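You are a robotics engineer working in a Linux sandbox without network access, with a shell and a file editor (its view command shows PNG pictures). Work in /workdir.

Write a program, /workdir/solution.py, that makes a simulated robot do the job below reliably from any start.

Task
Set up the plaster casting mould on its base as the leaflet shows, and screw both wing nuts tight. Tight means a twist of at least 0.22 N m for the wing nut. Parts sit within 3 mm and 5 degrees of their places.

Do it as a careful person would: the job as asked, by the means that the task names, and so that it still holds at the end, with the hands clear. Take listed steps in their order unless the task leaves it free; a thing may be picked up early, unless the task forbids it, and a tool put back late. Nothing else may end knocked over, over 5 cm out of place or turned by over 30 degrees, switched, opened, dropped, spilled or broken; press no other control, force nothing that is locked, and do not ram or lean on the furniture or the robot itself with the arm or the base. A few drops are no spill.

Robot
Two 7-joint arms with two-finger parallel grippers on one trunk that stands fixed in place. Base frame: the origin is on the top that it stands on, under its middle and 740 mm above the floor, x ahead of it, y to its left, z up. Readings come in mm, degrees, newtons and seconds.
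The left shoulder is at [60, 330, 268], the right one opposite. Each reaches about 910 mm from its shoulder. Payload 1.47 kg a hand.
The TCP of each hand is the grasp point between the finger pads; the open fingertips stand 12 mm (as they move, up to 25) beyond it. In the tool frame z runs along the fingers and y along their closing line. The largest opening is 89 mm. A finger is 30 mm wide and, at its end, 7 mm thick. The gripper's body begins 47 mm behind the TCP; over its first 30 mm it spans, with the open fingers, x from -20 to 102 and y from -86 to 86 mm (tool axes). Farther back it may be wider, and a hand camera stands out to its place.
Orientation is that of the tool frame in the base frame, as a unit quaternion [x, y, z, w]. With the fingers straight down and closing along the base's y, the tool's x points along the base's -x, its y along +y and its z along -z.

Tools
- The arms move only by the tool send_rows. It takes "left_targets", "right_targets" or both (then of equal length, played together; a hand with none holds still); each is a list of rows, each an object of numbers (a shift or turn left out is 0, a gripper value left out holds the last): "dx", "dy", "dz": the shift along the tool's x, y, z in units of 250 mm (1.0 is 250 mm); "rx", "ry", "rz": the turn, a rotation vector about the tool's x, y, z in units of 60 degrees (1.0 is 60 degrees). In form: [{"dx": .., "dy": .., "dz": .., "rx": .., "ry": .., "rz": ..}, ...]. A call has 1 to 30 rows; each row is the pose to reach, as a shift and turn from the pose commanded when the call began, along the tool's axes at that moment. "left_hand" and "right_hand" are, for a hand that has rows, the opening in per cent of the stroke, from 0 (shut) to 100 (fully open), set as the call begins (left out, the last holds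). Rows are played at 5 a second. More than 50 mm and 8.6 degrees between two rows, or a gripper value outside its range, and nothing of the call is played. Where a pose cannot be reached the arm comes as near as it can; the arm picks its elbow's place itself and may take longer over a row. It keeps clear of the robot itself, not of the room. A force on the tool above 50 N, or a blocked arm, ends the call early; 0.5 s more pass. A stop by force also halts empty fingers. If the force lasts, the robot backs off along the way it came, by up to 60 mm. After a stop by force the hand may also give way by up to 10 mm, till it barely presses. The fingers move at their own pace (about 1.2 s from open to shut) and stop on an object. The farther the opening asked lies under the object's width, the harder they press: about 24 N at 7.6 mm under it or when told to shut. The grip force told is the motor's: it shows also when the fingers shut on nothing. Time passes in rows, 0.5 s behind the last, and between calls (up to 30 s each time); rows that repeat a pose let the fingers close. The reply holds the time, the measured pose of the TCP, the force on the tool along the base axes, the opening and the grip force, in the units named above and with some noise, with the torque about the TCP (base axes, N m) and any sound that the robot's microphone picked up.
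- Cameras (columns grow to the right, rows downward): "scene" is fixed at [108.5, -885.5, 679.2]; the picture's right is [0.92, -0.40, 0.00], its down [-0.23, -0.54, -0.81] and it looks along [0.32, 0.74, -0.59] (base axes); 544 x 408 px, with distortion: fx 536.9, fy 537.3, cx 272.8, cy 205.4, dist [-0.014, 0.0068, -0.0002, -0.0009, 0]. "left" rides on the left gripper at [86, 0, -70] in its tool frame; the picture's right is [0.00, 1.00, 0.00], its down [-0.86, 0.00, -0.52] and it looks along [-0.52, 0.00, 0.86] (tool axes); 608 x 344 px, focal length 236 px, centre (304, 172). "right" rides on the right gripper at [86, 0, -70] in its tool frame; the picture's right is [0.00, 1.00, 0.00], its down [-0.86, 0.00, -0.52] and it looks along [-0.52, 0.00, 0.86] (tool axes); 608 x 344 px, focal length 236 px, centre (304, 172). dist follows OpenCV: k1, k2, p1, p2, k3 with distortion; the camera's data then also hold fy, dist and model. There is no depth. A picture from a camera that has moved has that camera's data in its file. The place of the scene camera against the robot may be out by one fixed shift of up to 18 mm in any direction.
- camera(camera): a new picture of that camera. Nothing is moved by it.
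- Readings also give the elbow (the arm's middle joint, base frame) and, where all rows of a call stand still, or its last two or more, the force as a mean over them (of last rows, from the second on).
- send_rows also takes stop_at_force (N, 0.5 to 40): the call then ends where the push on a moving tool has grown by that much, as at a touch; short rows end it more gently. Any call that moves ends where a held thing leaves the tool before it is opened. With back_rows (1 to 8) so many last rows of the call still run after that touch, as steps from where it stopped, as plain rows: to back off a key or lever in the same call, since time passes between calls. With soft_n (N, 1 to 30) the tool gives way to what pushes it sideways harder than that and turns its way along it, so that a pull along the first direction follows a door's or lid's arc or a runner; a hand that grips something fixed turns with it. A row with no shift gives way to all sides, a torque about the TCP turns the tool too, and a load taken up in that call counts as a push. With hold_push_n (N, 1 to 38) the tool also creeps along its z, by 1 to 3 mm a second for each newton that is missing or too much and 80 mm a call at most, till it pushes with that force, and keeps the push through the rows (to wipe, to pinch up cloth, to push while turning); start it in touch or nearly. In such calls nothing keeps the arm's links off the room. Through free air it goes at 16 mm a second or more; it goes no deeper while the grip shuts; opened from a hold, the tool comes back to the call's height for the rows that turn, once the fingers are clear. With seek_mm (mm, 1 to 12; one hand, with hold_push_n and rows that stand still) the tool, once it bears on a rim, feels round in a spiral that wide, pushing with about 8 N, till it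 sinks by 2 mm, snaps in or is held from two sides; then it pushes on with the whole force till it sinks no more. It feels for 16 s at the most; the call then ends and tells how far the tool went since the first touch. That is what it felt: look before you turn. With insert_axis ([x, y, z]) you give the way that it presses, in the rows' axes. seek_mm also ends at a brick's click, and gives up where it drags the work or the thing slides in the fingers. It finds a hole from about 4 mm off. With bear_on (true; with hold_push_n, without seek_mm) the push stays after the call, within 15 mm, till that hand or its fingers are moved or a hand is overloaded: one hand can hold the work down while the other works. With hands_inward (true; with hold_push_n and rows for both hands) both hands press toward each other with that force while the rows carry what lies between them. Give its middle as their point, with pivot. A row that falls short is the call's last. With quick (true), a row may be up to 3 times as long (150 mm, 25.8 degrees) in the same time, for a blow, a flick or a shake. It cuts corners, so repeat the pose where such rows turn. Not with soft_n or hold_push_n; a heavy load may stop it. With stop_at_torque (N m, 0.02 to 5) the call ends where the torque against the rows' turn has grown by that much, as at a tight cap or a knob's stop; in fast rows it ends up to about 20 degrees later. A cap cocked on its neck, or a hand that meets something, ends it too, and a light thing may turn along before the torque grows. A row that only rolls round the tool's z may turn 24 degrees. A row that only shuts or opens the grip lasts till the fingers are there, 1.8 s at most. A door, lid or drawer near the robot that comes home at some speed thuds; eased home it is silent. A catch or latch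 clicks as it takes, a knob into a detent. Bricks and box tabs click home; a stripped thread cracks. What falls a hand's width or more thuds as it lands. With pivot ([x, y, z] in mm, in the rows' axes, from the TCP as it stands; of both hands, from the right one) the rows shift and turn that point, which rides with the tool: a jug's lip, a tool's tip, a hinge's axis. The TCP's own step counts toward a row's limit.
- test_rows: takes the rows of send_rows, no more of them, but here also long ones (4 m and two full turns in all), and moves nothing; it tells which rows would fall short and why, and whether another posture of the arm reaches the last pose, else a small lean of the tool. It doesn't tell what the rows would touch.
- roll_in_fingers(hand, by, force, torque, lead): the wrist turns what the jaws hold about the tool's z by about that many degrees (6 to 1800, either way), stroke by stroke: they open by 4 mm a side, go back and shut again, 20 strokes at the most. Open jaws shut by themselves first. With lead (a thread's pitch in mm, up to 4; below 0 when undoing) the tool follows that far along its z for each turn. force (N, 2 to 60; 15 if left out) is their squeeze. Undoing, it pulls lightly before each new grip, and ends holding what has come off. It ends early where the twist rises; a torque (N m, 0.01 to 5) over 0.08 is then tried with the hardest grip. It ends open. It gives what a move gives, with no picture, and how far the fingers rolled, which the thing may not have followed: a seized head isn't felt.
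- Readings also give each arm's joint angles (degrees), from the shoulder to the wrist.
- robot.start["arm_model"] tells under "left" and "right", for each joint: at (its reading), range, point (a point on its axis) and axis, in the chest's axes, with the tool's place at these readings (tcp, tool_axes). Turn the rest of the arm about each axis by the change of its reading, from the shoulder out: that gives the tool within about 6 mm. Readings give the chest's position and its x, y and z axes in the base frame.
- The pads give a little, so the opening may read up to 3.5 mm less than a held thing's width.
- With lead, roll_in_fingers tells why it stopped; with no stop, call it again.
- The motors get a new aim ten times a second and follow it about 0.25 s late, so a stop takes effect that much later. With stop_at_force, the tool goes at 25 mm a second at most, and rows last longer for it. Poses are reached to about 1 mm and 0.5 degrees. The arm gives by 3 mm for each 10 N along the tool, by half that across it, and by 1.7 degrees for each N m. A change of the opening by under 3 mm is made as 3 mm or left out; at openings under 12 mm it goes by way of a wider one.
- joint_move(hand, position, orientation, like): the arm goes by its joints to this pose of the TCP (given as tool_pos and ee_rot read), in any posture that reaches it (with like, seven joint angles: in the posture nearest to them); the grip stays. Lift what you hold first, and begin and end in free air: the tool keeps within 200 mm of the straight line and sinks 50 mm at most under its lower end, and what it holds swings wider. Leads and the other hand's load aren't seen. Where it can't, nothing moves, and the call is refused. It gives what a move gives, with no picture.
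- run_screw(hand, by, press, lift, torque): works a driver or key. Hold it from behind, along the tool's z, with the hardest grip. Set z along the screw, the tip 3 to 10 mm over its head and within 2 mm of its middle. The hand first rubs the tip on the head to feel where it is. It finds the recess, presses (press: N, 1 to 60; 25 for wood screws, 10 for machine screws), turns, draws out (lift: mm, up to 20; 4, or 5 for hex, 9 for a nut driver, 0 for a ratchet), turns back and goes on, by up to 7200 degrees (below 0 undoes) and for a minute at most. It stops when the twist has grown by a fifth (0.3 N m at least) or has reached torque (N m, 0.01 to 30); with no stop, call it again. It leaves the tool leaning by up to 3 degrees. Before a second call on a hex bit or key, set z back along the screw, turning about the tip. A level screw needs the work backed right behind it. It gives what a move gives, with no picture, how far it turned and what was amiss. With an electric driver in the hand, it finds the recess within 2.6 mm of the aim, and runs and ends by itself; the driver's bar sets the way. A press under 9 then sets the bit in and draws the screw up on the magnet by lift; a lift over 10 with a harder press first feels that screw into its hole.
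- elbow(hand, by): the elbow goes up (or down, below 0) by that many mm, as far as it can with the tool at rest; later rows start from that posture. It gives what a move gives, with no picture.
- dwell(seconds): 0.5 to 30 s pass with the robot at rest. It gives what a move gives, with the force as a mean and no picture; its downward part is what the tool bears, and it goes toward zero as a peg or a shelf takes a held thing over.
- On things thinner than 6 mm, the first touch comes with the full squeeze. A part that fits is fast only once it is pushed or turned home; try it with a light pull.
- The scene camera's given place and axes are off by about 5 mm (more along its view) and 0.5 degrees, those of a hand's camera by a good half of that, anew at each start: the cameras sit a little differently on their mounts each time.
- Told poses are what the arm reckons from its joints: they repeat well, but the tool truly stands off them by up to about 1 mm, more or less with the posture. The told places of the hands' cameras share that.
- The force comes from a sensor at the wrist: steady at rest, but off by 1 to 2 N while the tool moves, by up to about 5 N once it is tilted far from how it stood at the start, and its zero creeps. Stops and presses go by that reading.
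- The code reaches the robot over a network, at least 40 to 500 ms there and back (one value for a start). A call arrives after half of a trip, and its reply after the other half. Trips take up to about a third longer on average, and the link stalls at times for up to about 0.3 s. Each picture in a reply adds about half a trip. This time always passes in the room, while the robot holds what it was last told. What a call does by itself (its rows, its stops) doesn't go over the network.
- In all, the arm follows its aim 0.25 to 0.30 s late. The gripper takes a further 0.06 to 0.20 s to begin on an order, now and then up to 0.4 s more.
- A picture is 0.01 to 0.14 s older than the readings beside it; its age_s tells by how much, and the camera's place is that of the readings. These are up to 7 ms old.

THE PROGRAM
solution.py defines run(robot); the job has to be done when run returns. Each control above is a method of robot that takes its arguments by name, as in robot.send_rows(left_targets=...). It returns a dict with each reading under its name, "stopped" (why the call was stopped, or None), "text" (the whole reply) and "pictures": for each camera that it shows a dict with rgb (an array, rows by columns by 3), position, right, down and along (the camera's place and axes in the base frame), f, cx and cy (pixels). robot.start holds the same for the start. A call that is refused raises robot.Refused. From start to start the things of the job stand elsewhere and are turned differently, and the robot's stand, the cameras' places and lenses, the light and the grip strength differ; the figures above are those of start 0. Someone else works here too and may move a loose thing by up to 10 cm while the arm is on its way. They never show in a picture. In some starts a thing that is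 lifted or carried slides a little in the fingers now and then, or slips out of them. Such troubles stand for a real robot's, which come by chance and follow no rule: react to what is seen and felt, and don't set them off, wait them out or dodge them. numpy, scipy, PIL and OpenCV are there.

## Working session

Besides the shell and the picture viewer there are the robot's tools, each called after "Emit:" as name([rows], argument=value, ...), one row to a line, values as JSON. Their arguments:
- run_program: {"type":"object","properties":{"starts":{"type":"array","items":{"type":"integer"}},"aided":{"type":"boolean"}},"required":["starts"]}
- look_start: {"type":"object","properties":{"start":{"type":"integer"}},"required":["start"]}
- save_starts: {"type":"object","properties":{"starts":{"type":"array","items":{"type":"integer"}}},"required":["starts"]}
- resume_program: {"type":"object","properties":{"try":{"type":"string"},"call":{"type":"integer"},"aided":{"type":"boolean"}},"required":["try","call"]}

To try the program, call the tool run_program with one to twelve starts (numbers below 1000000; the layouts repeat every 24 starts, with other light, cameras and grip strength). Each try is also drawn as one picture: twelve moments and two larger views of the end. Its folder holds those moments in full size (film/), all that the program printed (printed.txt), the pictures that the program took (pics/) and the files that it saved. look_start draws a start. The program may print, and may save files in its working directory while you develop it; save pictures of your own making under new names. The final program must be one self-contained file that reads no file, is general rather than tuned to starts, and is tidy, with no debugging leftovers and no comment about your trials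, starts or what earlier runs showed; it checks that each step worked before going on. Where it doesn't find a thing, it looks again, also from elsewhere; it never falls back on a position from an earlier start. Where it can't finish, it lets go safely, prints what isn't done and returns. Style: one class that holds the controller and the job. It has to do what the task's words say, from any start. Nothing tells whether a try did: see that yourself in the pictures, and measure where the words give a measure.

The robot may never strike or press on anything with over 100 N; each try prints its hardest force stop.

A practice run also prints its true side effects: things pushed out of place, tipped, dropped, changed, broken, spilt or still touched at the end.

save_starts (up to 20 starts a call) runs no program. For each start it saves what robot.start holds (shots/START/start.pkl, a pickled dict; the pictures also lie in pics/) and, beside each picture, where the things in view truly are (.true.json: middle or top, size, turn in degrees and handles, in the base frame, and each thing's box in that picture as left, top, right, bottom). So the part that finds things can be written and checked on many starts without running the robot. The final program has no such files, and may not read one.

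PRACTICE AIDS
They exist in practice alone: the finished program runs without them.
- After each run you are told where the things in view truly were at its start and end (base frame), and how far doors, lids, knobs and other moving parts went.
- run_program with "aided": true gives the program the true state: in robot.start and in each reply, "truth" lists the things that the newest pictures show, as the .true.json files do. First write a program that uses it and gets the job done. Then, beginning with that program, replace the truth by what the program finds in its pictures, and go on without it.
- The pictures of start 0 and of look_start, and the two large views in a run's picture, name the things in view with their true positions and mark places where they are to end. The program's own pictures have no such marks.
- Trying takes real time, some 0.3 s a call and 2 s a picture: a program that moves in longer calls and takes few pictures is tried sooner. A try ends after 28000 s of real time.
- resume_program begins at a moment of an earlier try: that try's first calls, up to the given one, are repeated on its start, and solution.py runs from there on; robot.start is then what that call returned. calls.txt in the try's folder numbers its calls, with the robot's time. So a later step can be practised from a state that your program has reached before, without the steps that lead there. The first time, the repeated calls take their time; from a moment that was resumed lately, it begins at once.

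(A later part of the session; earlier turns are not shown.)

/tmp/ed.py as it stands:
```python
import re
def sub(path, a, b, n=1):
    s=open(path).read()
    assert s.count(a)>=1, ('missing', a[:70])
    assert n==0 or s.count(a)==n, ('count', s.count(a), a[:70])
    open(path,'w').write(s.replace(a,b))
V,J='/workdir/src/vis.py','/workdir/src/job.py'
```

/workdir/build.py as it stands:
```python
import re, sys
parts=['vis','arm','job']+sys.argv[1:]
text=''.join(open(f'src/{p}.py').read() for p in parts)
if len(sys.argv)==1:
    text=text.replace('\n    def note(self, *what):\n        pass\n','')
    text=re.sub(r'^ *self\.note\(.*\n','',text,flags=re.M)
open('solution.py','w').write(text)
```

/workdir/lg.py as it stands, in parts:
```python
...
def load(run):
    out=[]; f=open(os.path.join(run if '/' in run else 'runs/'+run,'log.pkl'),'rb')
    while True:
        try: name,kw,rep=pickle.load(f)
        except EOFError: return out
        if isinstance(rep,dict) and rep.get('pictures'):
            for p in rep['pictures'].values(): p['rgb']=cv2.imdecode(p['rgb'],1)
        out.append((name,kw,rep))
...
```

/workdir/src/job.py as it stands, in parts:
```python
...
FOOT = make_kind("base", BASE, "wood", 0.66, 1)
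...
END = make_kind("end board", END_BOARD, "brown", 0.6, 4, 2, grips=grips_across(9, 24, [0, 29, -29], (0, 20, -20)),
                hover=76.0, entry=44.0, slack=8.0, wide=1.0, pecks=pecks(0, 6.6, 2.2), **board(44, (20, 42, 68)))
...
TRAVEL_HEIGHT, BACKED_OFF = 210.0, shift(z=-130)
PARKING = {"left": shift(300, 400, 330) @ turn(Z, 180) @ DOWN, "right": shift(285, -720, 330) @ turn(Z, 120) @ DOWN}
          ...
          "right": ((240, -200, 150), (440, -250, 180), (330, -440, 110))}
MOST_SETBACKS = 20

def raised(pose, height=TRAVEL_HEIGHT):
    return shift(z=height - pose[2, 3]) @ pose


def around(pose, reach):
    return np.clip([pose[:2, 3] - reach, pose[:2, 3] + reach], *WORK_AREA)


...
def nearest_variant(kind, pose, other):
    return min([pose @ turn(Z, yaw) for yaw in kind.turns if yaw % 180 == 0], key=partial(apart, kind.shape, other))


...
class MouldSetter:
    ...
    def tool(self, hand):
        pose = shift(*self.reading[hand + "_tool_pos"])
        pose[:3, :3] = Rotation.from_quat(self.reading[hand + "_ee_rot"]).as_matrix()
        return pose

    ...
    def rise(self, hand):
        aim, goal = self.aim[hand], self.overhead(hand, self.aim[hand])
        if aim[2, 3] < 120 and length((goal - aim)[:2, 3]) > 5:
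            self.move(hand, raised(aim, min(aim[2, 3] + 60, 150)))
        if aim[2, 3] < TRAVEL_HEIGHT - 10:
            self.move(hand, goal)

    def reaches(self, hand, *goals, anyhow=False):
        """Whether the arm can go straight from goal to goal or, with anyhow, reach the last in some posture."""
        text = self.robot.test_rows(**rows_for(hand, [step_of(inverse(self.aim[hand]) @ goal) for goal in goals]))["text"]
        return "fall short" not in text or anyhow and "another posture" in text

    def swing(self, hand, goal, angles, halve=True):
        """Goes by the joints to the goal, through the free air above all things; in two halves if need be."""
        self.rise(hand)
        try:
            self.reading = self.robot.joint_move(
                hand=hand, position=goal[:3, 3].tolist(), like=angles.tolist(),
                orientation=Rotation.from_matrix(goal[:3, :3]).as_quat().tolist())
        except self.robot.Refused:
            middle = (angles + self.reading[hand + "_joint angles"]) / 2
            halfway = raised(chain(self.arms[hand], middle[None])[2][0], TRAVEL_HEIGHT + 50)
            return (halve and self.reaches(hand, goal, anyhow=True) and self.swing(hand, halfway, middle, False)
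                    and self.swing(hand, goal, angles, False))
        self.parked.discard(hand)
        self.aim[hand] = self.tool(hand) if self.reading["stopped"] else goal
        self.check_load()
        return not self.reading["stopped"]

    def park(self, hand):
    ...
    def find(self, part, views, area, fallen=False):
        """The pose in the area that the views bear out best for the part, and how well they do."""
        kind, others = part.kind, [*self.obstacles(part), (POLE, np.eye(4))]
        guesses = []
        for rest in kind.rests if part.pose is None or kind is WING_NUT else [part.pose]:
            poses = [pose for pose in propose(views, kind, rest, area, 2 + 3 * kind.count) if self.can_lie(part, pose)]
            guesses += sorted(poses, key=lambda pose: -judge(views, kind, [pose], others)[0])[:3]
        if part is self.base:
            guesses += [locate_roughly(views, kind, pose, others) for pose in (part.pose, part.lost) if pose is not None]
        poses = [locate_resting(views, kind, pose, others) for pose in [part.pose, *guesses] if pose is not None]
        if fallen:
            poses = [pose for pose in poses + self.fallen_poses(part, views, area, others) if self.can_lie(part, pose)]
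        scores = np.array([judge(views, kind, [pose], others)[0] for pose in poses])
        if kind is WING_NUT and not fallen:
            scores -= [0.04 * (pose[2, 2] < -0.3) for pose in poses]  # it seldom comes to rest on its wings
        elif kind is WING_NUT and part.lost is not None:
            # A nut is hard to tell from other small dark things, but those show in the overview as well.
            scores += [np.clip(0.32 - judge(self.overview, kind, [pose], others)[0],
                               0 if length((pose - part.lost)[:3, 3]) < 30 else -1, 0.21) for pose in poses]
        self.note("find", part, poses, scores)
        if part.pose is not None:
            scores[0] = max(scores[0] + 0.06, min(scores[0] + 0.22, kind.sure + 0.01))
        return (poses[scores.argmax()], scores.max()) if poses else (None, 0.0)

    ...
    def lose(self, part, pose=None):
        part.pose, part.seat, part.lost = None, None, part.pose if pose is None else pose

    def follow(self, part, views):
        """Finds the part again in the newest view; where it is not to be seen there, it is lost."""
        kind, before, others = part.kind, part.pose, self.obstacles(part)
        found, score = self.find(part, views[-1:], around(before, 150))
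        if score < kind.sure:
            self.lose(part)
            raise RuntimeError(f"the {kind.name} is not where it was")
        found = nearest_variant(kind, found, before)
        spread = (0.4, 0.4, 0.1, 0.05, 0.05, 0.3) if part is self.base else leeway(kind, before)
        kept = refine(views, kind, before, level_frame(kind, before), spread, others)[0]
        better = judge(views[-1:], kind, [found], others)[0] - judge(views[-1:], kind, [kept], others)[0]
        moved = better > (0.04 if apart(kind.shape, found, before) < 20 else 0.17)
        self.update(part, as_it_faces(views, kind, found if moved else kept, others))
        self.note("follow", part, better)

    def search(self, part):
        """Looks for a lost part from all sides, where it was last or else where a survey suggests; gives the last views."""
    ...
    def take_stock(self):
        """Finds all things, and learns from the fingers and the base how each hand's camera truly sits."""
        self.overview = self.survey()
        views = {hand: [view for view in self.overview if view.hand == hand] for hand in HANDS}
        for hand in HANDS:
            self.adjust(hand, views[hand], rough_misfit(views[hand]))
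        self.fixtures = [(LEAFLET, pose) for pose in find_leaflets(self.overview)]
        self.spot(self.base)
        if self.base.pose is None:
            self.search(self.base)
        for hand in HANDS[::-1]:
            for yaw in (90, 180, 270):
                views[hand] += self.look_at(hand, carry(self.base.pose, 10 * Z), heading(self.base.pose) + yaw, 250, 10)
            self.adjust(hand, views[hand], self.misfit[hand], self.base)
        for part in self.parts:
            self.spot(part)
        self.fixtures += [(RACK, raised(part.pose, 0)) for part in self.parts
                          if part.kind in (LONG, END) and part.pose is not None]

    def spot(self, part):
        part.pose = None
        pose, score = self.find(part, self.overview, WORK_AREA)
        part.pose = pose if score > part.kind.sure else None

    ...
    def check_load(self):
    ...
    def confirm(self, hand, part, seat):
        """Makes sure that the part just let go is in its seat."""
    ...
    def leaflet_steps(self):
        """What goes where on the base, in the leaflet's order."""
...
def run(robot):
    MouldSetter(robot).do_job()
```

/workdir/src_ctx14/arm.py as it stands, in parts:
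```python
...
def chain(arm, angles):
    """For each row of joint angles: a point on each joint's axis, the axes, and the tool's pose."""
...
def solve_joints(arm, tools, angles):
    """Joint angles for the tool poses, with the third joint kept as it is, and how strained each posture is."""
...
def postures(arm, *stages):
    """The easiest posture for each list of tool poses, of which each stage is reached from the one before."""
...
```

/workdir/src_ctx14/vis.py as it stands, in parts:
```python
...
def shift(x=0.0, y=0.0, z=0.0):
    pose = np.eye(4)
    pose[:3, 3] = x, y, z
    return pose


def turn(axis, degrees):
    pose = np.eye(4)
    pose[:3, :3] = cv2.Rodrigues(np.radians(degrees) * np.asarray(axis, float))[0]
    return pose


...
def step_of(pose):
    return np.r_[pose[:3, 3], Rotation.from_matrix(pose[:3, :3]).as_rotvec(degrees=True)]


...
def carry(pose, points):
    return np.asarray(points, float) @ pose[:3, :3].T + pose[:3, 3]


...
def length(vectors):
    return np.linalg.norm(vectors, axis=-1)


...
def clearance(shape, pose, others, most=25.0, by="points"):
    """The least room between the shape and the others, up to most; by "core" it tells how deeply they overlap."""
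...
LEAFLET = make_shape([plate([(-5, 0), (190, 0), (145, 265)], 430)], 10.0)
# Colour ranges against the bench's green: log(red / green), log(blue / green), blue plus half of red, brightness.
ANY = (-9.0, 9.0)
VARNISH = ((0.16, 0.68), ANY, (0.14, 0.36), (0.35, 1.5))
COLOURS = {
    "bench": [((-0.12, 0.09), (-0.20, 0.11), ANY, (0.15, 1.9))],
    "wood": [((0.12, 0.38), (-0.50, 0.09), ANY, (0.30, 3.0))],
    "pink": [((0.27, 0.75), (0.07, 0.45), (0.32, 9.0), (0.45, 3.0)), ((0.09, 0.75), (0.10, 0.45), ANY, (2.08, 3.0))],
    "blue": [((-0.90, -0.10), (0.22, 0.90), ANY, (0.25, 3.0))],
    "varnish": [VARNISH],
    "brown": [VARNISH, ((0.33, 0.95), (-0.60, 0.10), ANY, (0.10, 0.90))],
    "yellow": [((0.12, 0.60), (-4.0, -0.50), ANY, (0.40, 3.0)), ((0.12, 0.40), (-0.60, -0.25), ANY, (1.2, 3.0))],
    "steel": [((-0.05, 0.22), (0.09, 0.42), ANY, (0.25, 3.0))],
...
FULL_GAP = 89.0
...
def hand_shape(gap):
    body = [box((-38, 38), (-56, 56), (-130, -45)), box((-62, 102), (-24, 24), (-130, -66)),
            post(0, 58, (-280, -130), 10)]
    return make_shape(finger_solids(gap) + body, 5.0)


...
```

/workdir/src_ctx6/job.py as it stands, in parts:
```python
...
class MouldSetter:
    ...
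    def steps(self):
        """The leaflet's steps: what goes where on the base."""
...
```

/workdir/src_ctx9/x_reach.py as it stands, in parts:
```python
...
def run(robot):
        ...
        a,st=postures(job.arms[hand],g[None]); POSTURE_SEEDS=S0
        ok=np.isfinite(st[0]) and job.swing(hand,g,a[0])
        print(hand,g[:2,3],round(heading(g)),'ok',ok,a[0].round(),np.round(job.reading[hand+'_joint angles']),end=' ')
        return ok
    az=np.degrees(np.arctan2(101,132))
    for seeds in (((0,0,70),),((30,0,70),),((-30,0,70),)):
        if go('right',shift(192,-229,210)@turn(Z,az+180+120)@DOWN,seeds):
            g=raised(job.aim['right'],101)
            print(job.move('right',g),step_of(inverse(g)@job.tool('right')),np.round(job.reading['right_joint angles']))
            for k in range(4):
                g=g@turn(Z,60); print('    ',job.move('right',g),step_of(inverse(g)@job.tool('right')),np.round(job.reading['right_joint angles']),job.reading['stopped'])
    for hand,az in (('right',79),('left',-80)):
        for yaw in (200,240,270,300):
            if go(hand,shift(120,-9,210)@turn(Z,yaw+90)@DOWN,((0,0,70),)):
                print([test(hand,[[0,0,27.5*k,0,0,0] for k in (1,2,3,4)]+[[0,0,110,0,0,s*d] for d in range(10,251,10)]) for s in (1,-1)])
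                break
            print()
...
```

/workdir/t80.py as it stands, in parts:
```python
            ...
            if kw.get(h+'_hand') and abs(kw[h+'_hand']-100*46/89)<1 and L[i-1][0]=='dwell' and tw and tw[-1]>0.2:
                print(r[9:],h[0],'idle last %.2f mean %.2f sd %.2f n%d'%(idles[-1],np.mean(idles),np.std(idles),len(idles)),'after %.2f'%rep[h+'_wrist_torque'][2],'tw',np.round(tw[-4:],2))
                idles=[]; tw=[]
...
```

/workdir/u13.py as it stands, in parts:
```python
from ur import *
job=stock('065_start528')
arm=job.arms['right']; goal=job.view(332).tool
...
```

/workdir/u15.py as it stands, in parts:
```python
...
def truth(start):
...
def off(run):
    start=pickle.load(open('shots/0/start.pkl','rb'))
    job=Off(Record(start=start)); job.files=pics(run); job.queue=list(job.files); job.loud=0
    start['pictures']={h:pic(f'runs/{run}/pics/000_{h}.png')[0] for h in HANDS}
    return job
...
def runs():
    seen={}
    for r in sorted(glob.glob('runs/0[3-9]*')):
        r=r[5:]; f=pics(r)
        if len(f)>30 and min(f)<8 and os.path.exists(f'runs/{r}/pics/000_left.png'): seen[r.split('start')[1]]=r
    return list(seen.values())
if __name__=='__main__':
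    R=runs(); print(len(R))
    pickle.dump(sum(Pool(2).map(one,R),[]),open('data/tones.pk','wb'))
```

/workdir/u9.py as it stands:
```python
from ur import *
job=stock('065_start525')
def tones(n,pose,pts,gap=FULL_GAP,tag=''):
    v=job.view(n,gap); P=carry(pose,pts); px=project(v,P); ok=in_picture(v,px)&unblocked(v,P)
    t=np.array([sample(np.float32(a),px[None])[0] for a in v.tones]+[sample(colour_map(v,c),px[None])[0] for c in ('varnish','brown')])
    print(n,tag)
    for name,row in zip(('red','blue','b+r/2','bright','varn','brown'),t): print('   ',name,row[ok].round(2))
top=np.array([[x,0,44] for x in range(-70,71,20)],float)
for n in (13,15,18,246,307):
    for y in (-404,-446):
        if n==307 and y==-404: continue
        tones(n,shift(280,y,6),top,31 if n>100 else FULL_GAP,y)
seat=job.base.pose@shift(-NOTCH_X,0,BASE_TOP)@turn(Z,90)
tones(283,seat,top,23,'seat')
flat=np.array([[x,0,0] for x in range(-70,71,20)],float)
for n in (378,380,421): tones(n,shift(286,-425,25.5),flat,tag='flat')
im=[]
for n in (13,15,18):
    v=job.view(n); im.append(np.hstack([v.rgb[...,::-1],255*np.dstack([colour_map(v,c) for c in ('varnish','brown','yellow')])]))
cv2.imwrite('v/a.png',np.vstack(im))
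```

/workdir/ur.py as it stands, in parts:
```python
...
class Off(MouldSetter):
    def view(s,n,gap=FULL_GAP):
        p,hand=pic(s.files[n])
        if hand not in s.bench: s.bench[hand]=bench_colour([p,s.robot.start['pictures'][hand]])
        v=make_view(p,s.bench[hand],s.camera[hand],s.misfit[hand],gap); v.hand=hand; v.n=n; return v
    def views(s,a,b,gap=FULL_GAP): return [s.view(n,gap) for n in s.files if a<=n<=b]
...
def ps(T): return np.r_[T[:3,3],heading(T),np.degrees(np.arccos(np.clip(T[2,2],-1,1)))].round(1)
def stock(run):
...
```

```bash
cd /workdir; cat > u16.py <<'EOF'
from ur import *
from collections import defaultdict
D=pickle.load(open('data/tones.pk','rb'))
COL={'pink':'pink','blue':'blue','base':'wood','clamp':'yellow','long':'varnish','end':'varnish'}
def like(t,colour):
    inside=[[np.minimum(t[:,i]-lo,hi-t[:,i])/soft for i,((lo,hi),soft) in enumerate(zip(r,(0.08,0.08,0.06,0.1)))] for r in COLOURS[colour]]
    return np.clip(np.min(inside,axis=1).max(0)+0.5,0,1)
import matplotlib; 
EOF
python -c "import matplotlib" ; cat > u16.py <<'EOF'
from ur import *
from collections import defaultdict
D=pickle.load(open('data/tones.pk','rb'))
COL={'pink':'pink','blue':'blue','base':'wood','clamp':'yellow','long':'varnish','end':'varnish'}
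def like(t,colour):
    inside=[[np.minimum(t[:,i]-lo,hi-t[:,i])/soft for i,((lo,hi),soft) in enumerate(zip(r,(0.08,0.08,0.06,0.1)))] for r in COLOURS[colour]]
    return np.clip(np.min(inside,axis=1).max(0)+0.5,0,1)
rows=[]
for k,c in COL.items():
    d=[r for r in D if r[2]==k]; t=np.array([r[3:] for r in d]); L=like(t,c); by=defaultdict(list)
    for r,l in zip(d,L): by[r[0]].append(l)
    worst=sorted((np.mean(v),r) for r,v in by.items())[:7]
    print(k,'mean %.2f'%L.mean(),' '.join('%s:%.2f'%(r.split('start')[1],m) for m,r in worst))
    tiles=[]
    for (i,j),rng in (((0,1),((-0.9,1.0),(-1.5,1.0))),((3,0),((0,2.3),(-0.9,1.0))),((3,2),((0,2.3),(-0.5,0.9))),((3,1),((0,2.3),(-1.5,1.0)))):
        im=np.full((230,300,3),255,np.uint8)
        f=lambda a,b:(int((a-rng[0][0])/(rng[0][1]-rng[0][0])*300),int(230-(b-rng[1][0])/(rng[1][1]-rng[1][0])*230))
        for g in np.arange(-2,3,0.25):
            cv2.line(im,f(g,-9),f(g,9),(200,200,200) if g else (0,0,0)); cv2.line(im,f(-9,g),f(9,g),(200,200,200) if g else (0,0,0))
        for a,l in zip(t,L): cv2.circle(im,f(a[i],a[j]),0,(0,int(160*l),int(255*(1-l))))
        cv2.putText(im,'%s %s/%s'%(k,'r b s v'.split()[i],'r b s v'.split()[j]),(5,15),0,0.5,(0,0,0)); tiles.append(im)
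    rows.append(np.hstack(tiles))
cv2.imwrite('v/a.png',np.vstack(rows))
EOF
python u16.py
```

```text
pink mean 1.00 175:0.89 247:0.91 178:0.94 150:0.95 184:0.96 525:0.98 84391:0.99
blue mean 0.99 525:0.78 123:0.94 129:0.96 513:0.96 533:0.97 251:0.99 509:0.99
base mean 0.99 525:0.72 175:0.81 504:0.93 519:0.96 135:0.98 247:0.99 110:0.99
clamp mean 0.99 525:0.40 175:0.74 519:0.93 508:0.95 129:0.97 513:0.97 260:0.97
long mean 0.97 178:0.80 110:0.82 150:0.89 534:0.92 161:0.92 120405:0.93 125:0.94
end mean 0.92 247:0.75 522:0.77 535:0.79 110:0.80 41233:0.83 56087:0.84 132:0.86Traceback (most recent call last):
  File "<string>", line 1, in <module>
    import matplotlib
ModuleNotFoundError: No module named 'matplotlib'
```

View /workdir/v/a.png

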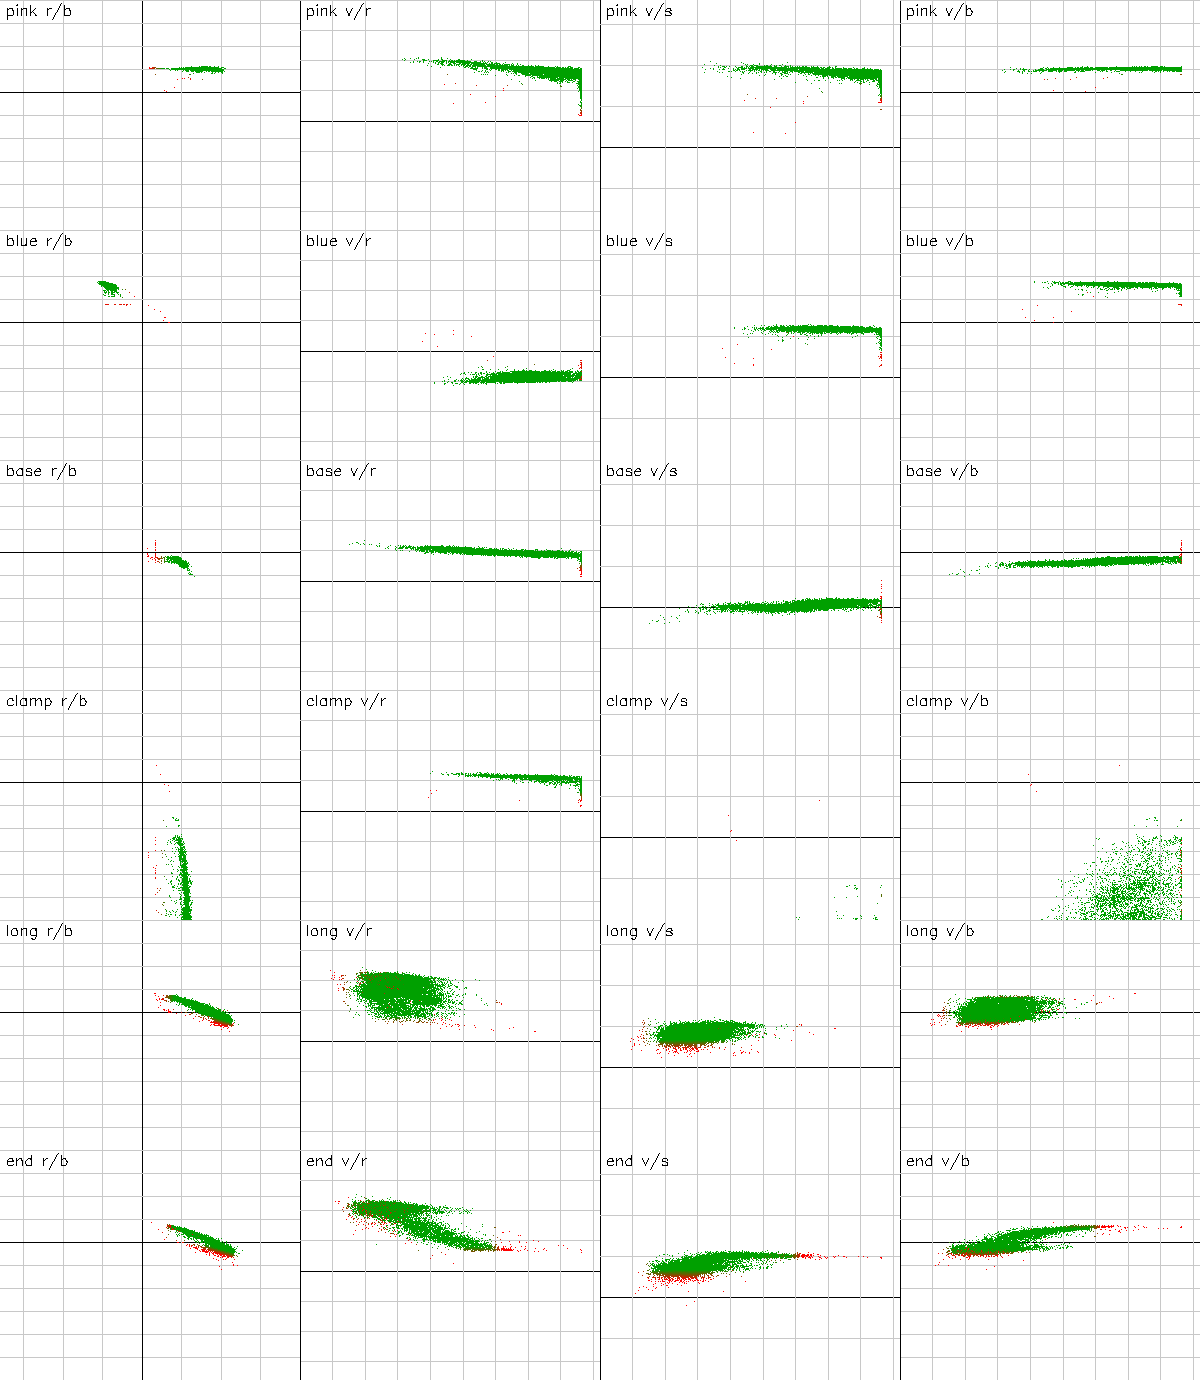

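```bash
cd /workdir; cat > /tmp/e15.py <<'EOF'
exec(open('/tmp/ed.py').read())
sub(V, '''ANY = (-9.0, 9.0)
VARNISH = ((0.16, 0.68), ANY, (0.14, 0.36), (0.35, 1.5))
''', '''ANY, BURNT_OUT = (-9.0, 9.0), (2.08, 3.0)
VARNISH = [((0.16, 0.68), ANY, (0.14, 0.36), (0.35, 1.5)), ((0.15, 0.45), ANY, (0.19, 0.31), (1.3, 2.2))]
''')
sub(V, '''"wood": [((0.12, 0.38), (-0.50, 0.09), ANY, (0.30, 3.0))],''', '''"wood": [((0.12, 0.38), (-0.50, 0.09), ANY, (0.30, 3.0)), ((0.0, 0.38), (-0.50, 0.12), ANY, BURNT_OUT)],''')
sub(V, '''((0.09, 0.75), (0.10, 0.45), ANY, (2.08, 3.0))],''', '''((0.09, 0.75), (0.10, 0.45), ANY, BURNT_OUT)],''')
sub(V, '''"blue": [((-0.90, -0.10), (0.22, 0.90), ANY, (0.25, 3.0))],''', '''"blue": [((-0.90, -0.10), (0.22, 0.90), ANY, (0.25, 3.0)), ((-0.90, -0.06), (0.08, 0.90), ANY, BURNT_OUT)],''')
sub(V, '''"varnish": [VARNISH],''', '''"varnish": VARNISH,''')
sub(V, '''"brown": [VARNISH, ''', '''"brown": [*VARNISH, ''')
sub(V, '''((0.12, 0.40), (-0.60, -0.25), ANY, (1.2, 3.0))],''', '''((0.12, 0.40), (-0.60, -0.25), ANY, (1.2, 3.0)),
               ((0.0, 0.60), (-4.0, -0.40), ANY, BURNT_OUT)],''')

sub(J, '''    def swing(self, hand, goal, angles, halve=True):
        """Goes by the joints to the goal, through the free air above all things; in two halves if need be."""
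        self.rise(hand)
        try:
            self.reading = self.robot.joint_move(
                hand=hand, position=goal[:3, 3].tolist(), like=angles.tolist(),
                orientation=Rotation.from_matrix(goal[:3, :3]).as_quat().tolist())
        except self.robot.Refused:
            middle = (angles + self.reading[hand + "_joint angles"]) / 2
            halfway = raised(chain(self.arms[hand], middle[None])[2][0], TRAVEL_HEIGHT + 50)
            return (halve and self.reaches(hand, goal, anyhow=True) and self.swing(hand, halfway, middle, False)
                    and self.swing(hand, goal, angles, False))
        self.parked.discard(hand)
        self.aim[hand] = self.tool(hand) if self.reading["stopped"] else goal
        self.check_load()
        return not self.reading["stopped"]
''', '''    def keeps_clear(self, hand, *stops):
        """Whether the hand and its load stay well off the leaflets while the joints go from one posture to the next."""
        stops = np.array([self.reading[hand + "_joint angles"], *stops])
        path = chain(self.arms[hand], np.linspace(stops[:-1], stops[1:], 16, axis=1).reshape(-1, 7))[2]
        movers = [(hand_shape(FULL_GAP), np.eye(4))]
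        if self.load and self.load.hand == hand:
            movers.append((self.load.part.kind.shape, self.load.held))
        room = [min(clearance(shape, tool @ place, self.fixtures, 50) for shape, place in movers) for tool in path]
        return min(room) > 0.75 * min(room[0], room[-1])

    def halfway(self, hand, angles):
        """A pose and its posture on the way to the angles, drawn in from the leaflets as far as need be."""
        middle = (angles + self.reading[hand + "_joint angles"]) / 2
        start = raised(chain(self.arms[hand], middle[None])[2][0], TRAVEL_HEIGHT + 50)
        for inward in range(0, 300, 50):
            pose = shift(-inward, 0, inward / 3) @ start
            middle = solve_joints(self.arms[hand], pose[None], middle[None])[0][0]
            if self.keeps_clear(hand, middle, angles):
                break
        return pose, middle

    def swing(self, hand, goal, angles, halve=True):
        """Goes by the joints to the goal, through the free air above all things; in two halves if need be."""
        self.rise(hand)
        if not halve or self.keeps_clear(hand, angles):
            with suppress(self.robot.Refused):
                self.reading = self.robot.joint_move(
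                    hand=hand, position=goal[:3, 3].tolist(), like=angles.tolist(),
                    orientation=Rotation.from_matrix(goal[:3, :3]).as_quat().tolist())
                self.parked.discard(hand)
                self.aim[hand] = self.tool(hand) if self.reading["stopped"] else goal
                self.check_load()
                return not self.reading["stopped"]
        return (halve and self.reaches(hand, goal, anyhow=True) and self.swing(hand, *self.halfway(hand, angles), False)
                and self.swing(hand, goal, angles, False))
''')
sub(J, '''            scores[0] = max(scores[0] + 0.06, min(scores[0] + 0.22, kind.sure + 0.01))
''', '''            trust = 0.22 + 0.1 * min(self.tried["missed", id(part)], 2)  # a view that has missed it before may do so again
            scores[0] = max(scores[0] + 0.06, min(scores[0] + trust, kind.sure + 0.01))
''')
sub(J, '''            self.lose(part)
            raise RuntimeError(f"the {kind.name} is not where it was")''', '''            self.tried["missed", id(part)] += 1
            self.lose(part)
            raise RuntimeError(f"the {kind.name} is not where it was")''')
sub(J, '''            self.spot(part)
        self.fixtures +=''', '''            self.spot(part)
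        for part in self.parts:
            if part.pose is None:
                with suppress(RuntimeError):
                    self.search(part)
        self.fixtures +=''')
sub(J, "MOST_SETBACKS = 20", "MOST_SETBACKS = 30")
EOF
python /tmp/e15.py; python u16.py; python u9.py >/dev/null 2>&1
```

```text
pink mean 1.00 175:0.89 247:0.91 178:0.94 150:0.95 184:0.96 525:0.98 84391:0.99
blue mean 1.00 123:0.94 129:0.96 513:0.96 533:0.97 251:0.99 525:0.99 509:0.99
base mean 1.00 525:0.99 175:1.00 146:1.00 148:1.00 155:1.00 115:1.00 153:1.00
clamp mean 1.00 508:0.95 129:0.97 513:0.97 244:0.98 260:0.98 175:1.00 146:1.00
long mean 0.97 178:0.80 110:0.82 150:0.89 534:0.92 161:0.92 120405:0.93 125:0.94
end mean 0.93 247:0.75 522:0.78 535:0.82 41233:0.83 110:0.84 56087:0.86 132:0.86
```

View /workdir/v/a.png

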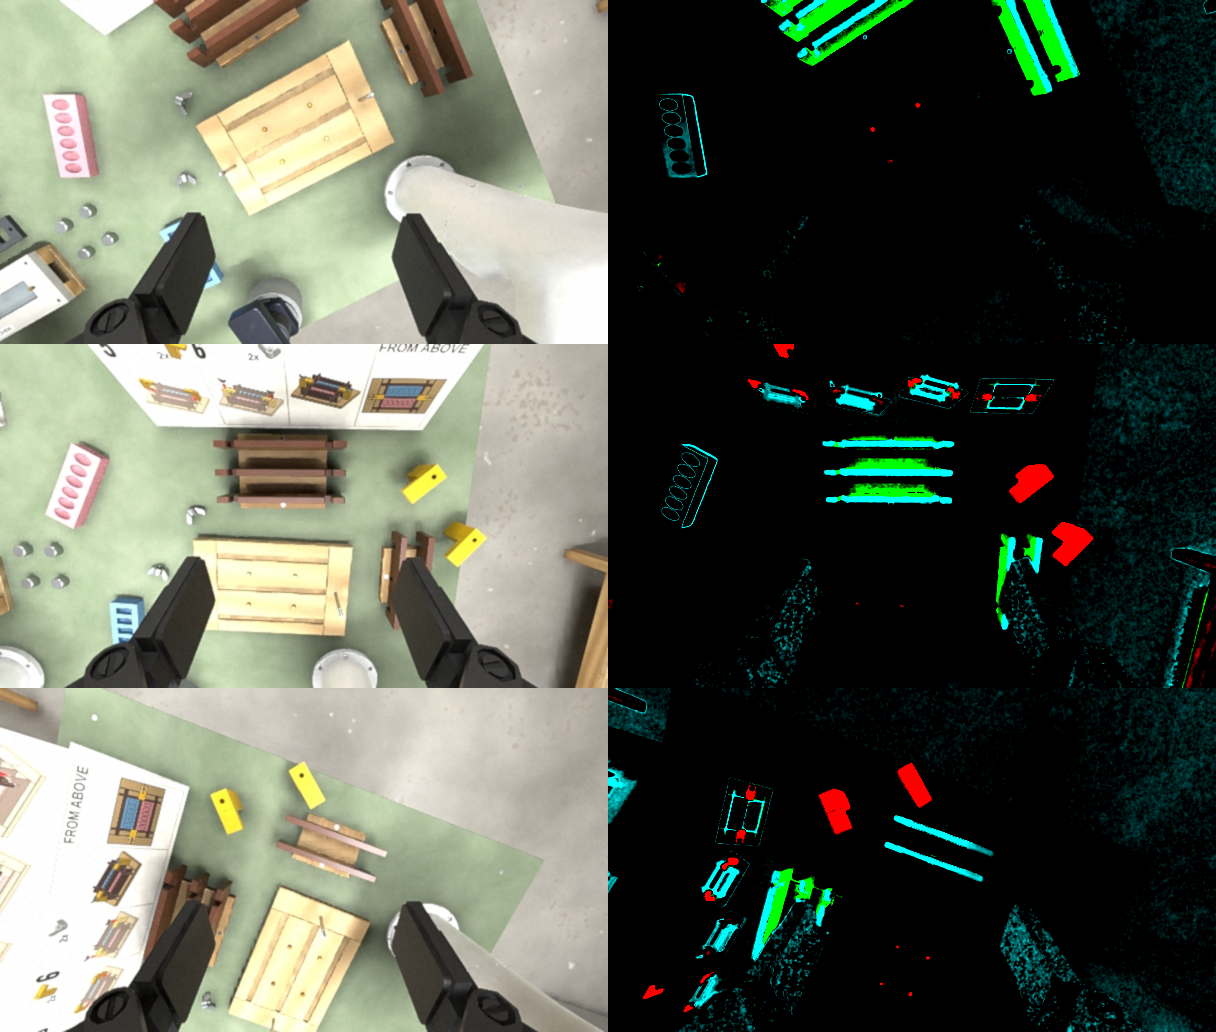

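```bash
cd /workdir; cat > u17.py <<'EOF'
from u15 import *
def check(run):
    job=off(run); T=truth(int(run.split('start')[1])); scores={}
    def search(part): raise RuntimeError('x')
    job.search=search
    def note(what,*a):
        if what=='find': scores[id(a[0])]=max(a[2],default=0)
    job.note=note
    try: job.take_stock()
    except Exception as e: return run+' EXC '+repr(e)
    out=[]; worst=0
    for p in [job.base,*job.parts]:
        if p.pose is None: out.append('MISS %s %.2f'%(p.kind.name,scores[id(p)])); continue
        c=carry(p.pose,p.kind.shape.middle)
        d=min([length((c-t['centre'])[:2]) for k,t in T if k in p.kind.name],default=-1)
        if d>4: out.append('OFF %s %.0f %s %.2f'%(p.kind.name,d,c.round(),scores[id(p)]))
        elif scores[id(p)]<p.kind.sure+0.04: out.append('low %s %.2f'%(p.kind.name,scores[id(p)]))
        else: worst=max(worst,d)
    return '%s worst %.1f %s'%(run,worst,'; '.join(out))
if __name__=='__main__':
    R=[r for r in runs() if not sys.argv[1:] or r.split('start')[1] in sys.argv[1:]]
    for s in Pool(2).imap(check,R[::-1]): print(s,flush=True)
EOF
OMP_NUM_THREADS=1 timeout 560 python u17.py > /tmp/stock.txt; wc -l /tmp/stock.txt; grep -E "MISS|OFF|low|EXC" /tmp/stock.txt; grep 525 /tmp/stock.txt; awk '{print $3}' /tmp/stock.txt | sort -n | tail -3
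```

```text
28 /tmp/stock.txt
065_start525 worst 1.2 
2.6
3.4
3.5
```

```bash
cd /workdir; rm -f /tmp/stock_065*; cat > u18.py <<'EOF'
from ur import *
import time
job=stock('065_start528')
arm=job.arms['right']; goal=job.view(332).tool
a0=postures(arm,PARKING['right'][None])[0][0]; a1=postures(arm,goal[None])[0][0]
for s,e in ((a0,a1),(a1,a0)):
    job.reading=dict(job.reading); job.reading['right_joint angles']=list(s)
    t=time.process_time(); print(job.keeps_clear('right',e),time.process_time()-t)
    pose,mid=job.halfway('right',e); print(ps(pose),mid,time.process_time()-t)
    for a,b in ((s,mid),(mid,e)): print([(*T[:3,3].round().astype(int).tolist(),round(clearance(hand_shape(89),T,job.fixtures[:2],60))) for T in chain(arm,np.linspace(a,b,7))[2]])
job=stock('065_start525')
for p in [job.base,*job.parts]: print(p.kind.name, None if p.pose is None else ps(p.pose))
job.base.pose=nearest_variant(FOOT,shift(254,-193,0)@turn(Z,-93),job.base.pose)
job.steps=job.leaflet_steps(); free=list(job.parts)
for a,kind,seat in job.steps[:5]:
    p=[q for q in free if q.kind is kind][0]; free.pop([id(q) for q in free].index(id(p))); p.seat=seat; p.pose=job.base.pose@seat
e=[p for p in job.parts if p.kind is END]; job.loud=2
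print('246'); [job.find(p,[job.view(246,31)],around(p.pose,150)) for p in e]
seat=[s for a,k,s in job.steps if k is END and (job.base.pose@s)[1,3]<-200][0]
part=max(e,key=lambda p:p.pose[1,3]); 
job.stand_back=lambda hand:(job.follow(job.base,[job.view(283,23)]),[job.view(283,23)])[1]
job.note=lambda w,*a: print(w,step_of(a[1]),a[2]) if w=='confirm' else Off.note(job,w,*a)
try: job.confirm('right',part,seat); print('confirmed')
except RuntimeError as x: print(x)
part.seat=seat; part.pose=job.base.pose@seat
other=[p for p in e if p is not part][0]; job.lose(other)
print(job.find(other,job.views(378,389),around(other.lost,170),True)[1])
EOF
python u18.py
```

```text
False 0.015521198000001846
[ 370.1 -405.9  343.3   50.8  179.9] [-13.78 -30.85   0.   126.47   0.04  84.3  -64.61] 0.0831878159999988
[(285, -720, 330, 60), (322, -669, 336, 60), (349, -615, 341, 60), (367, -561, 344, 60), (376, -507, 345, 60), (377, -455, 345, 60), (370, -406, 343, 60)]
[(370, -406, 343, 60), (439, -357, 352, 60), (500, -286, 348, 60), (546, -196, 331, 60), (569, -91, 302, 39), (564, 21, 261, 41), (529, 132, 210, 60)]
False 0.00364343500000075
[ 370.1 -405.9  343.3   50.8  179.9] [-13.78 -30.85   0.   126.47   0.04  84.3  -64.61] 0.09081497500000069
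[(529, 132, 210, 60), (564, 21, 261, 41), (569, -91, 302, 39), (546, -196, 331, 60), (500, -286, 348, 60), (439, -357, 352, 60), (370, -406, 343, 60)]
[(370, -406, 343, 60), (377, -455, 345, 60), (376, -507, 345, 60), (367, -561, 344, 60), (349, -615, 341, 60), (322, -669, 336, 60), (285, -720, 330, 60)]
base [ 253.  -192.8    0.    87.6    0. ]
pink mould [431.9 125.7   0.1 151.2   0. ]
blue mould [160.5  77.4   0.1 175.9   0. ]
long board [ 417.4 -214.6    6.    90.     0. ]
long board [ 457.3 -214.7    6.    89.9    0. ]
long board [ 497.1 -214.7    6.    90.5    0. ]
end board [ 280.7 -403.5    6.     0.1    0. ]
end board [ 280.9 -445.5    6.    -0.2    0. ]
clamp [ 358.2 -507.8   -0.   140.6    0. ]
clamp [ 452.8 -435.7   -0.   130.2    0. ]
wing nut [394.2 -57.2   8.1 -54.7  90. ]
wing nut [ 289.5    7.6    8.1 -108.2   90. ]
246
    end board [ 280.5 -403.9    6.     0.1    0. ] 0.71
    end board [ 280.5 -403.9    6.     0.1    0. ] 0.70
    end board [ 280.7 -446.1    6.     0.1    0. ] 0.77
    end board [ 280.7 -446.1    6.     0.1    0. ] 0.77
    base [ 252.9 -191.9    0.    87.5    0. ] 0.77
    base [ 252.9 -191.9    0.    87.5    0. ] 0.77
confirm [ 0.28  0.49 -0.01 -0.    0.06 -0.21] 0.4343766939607737
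confirmed
    end board [ 286.6 -450.4   19.9  178.9   90.2] 0.84
    end board [ 286.6 -450.4   19.9   -1.1   90.2] 0.84
0.8441700444364661
```

```bash
cd /workdir; cat > /tmp/e16.py <<'EOF'
exec(open('/tmp/ed.py').read())
sub(J, '''        return min(room) > 0.75 * min(room[0], room[-1])
''', '''        return min(room) > min(room[0], room[-1], 40) - 3
''')
sub(J, '''        for inward in range(0, 300, 50):
            pose = shift(-inward, 0, inward / 3) @ start
            middle = solve_joints(self.arms[hand], pose[None], middle[None])[0][0]
            if self.keeps_clear(hand, middle, angles):
''', '''        for inward in range(0, 500, 50):
            pose = shift(-inward, 0, inward / 3) @ start
            middle = solve_joints(self.arms[hand], pose[None], middle[None])[0][0]
            if pose[0, 3] < 350 or self.keeps_clear(hand, middle, angles):
''')
sub(J, '''        return (halve and self.reaches(hand, goal, anyhow=True) and self.swing(hand, *self.halfway(hand, angles), False)
                and self.swing(hand, goal, angles, False))
''', '''        if not (halve and self.reaches(hand, goal, anyhow=True)):
            return False
        self.swing(hand, *self.halfway(hand, angles), False)
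        return self.swing(hand, goal, angles, False)
''')
EOF
python /tmp/e16.py; cat > u19.py <<'EOF'
"""how often would logged swings be split, and how clear are they then"""
from ur import *
from multiprocessing import Pool
def one(f):
    out=[]; last=None; leaf={}; n=0
    with open(f,'rb') as h:
        while True:
            try: name,kw,rep=pickle.load(h)
            except Exception: break
            if not isinstance(rep,dict): continue
            if name=='start':
                if 'arm_model' not in rep: return f,0,[]
                job=Off(Record(start=dict(rep,pictures=pickle.load(open('shots/0/start.pkl','rb'))['pictures'])))
            for x in rep.get('truth') or []:
                if 'leaflet' in x['name']: leaf.setdefault(x['name'],shift(*x['centre'][:2])@turn(Z,x['yaw']+90)@shift(x=-92))
            if name=='joint_move':
                n+=1; hand=kw['hand']; job.reading=last; job.fixtures=[(LEAFLET,p) for p in leaf.values()]; e=np.array(rep[hand+'_joint angles']); s=np.array(last[hand+'_joint angles'])
                if not job.keeps_clear(hand,e):
                    pose,mid=job.halfway(hand,e)
                    c=lambda a,b:min(clearance(hand_shape(89),T,job.fixtures,60) for T in chain(job.arms[hand],np.linspace(a,b,17))[2])
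                    miss=length((chain(job.arms[hand],mid[None])[2][0]-pose)[:3,3])
                    out.append('%s %.0f -> %.0f (ends %.0f) via %s miss %.0f'%(hand,c(s,e),min(c(s,mid),c(mid,e)),min(c(s,s),c(e,e)),ps(pose).round(),miss))
            if 'left_joint angles' in rep: last=rep
    return f,n,out
if __name__=='__main__':
    total=0
    for f,n,out in Pool(2).map(one,sorted(glob.glob('runs/0[345]*/log.pkl'))):
        total+=n
        for o in out: print(f.split('/')[1],o)
    print(total)
EOF
python u19.py
```

```text
031_start146 right -3 -> 47 (ends 60) via [ 477. -411.  293.  -50.  150.] miss 0
031_start153 right 8 -> 37 (ends 60) via [ 477. -418.  277.  -71.  142.] miss 0
031_start155 right 25 -> 48 (ends 60) via [ 483. -415.  277.  -52.  149.] miss 0
033_start111 right 16 -> 48 (ends 60) via [ 412. -234.  293.   20.  169.] miss 0
033_start126 left 30 -> 45 (ends 60) via [426. 283. 293. -40. 148.] miss 0
033_start126 left 33 -> 38 (ends 60) via [472. 273. 277. -39. 149.] miss 0
034_start112 right 38 -> 53 (ends 60) via [ 504. -374.  277.  -52.  180.] miss 0
034_start116 right 19 -> 48 (ends 60) via [ 498. -366.  293.  -36.  179.] miss 0
044_start179 right 13 -> 51 (ends 60) via [ 457. -442.  293.  -44.  154.] miss 0
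047_start247 right 32 -> 60 (ends 60) via [ 475. -307.  277.   56.  150.] miss 0
052_start187 left 13 -> 14 (ends 17) via [314.  78. 277.  75. 138.] miss 0
052_start187 right 33 -> 40 (ends 60) via [ 552. -354.  277.   -7.  179.] miss 0
053_start178 right 14 -> 33 (ends 42) via [ 313. -320.  310.   42.  132.] miss 0
053_start178 right 14 -> 32 (ends 43) via [ 313. -319.  310.  -38.  132.] miss 0
053_start181 right 16 -> 43 (ends 60) via [ 549. -313.  277.  -52.  180.] miss 0
053_start181 right 16 -> 42 (ends 60) via [ 549. -315.  277.   37.  179.] miss 0
053_start181 right 15 -> 42 (ends 60) via [ 549. -315.  277.   37.  179.] miss 0
053_start187 right 33 -> 40 (ends 60) via [ 551. -354.  277.   -7.  179.] miss 0
6642
```

```bash
cd /workdir; python build.py; awk 'length>130' solution.py; grep -n note solution.py; python -c "import solution"; cp solution.py final_066.py; md5sum solution.py
```

```text
8e4f920cc90b550c22d791c9867df1a5  solution.py
```

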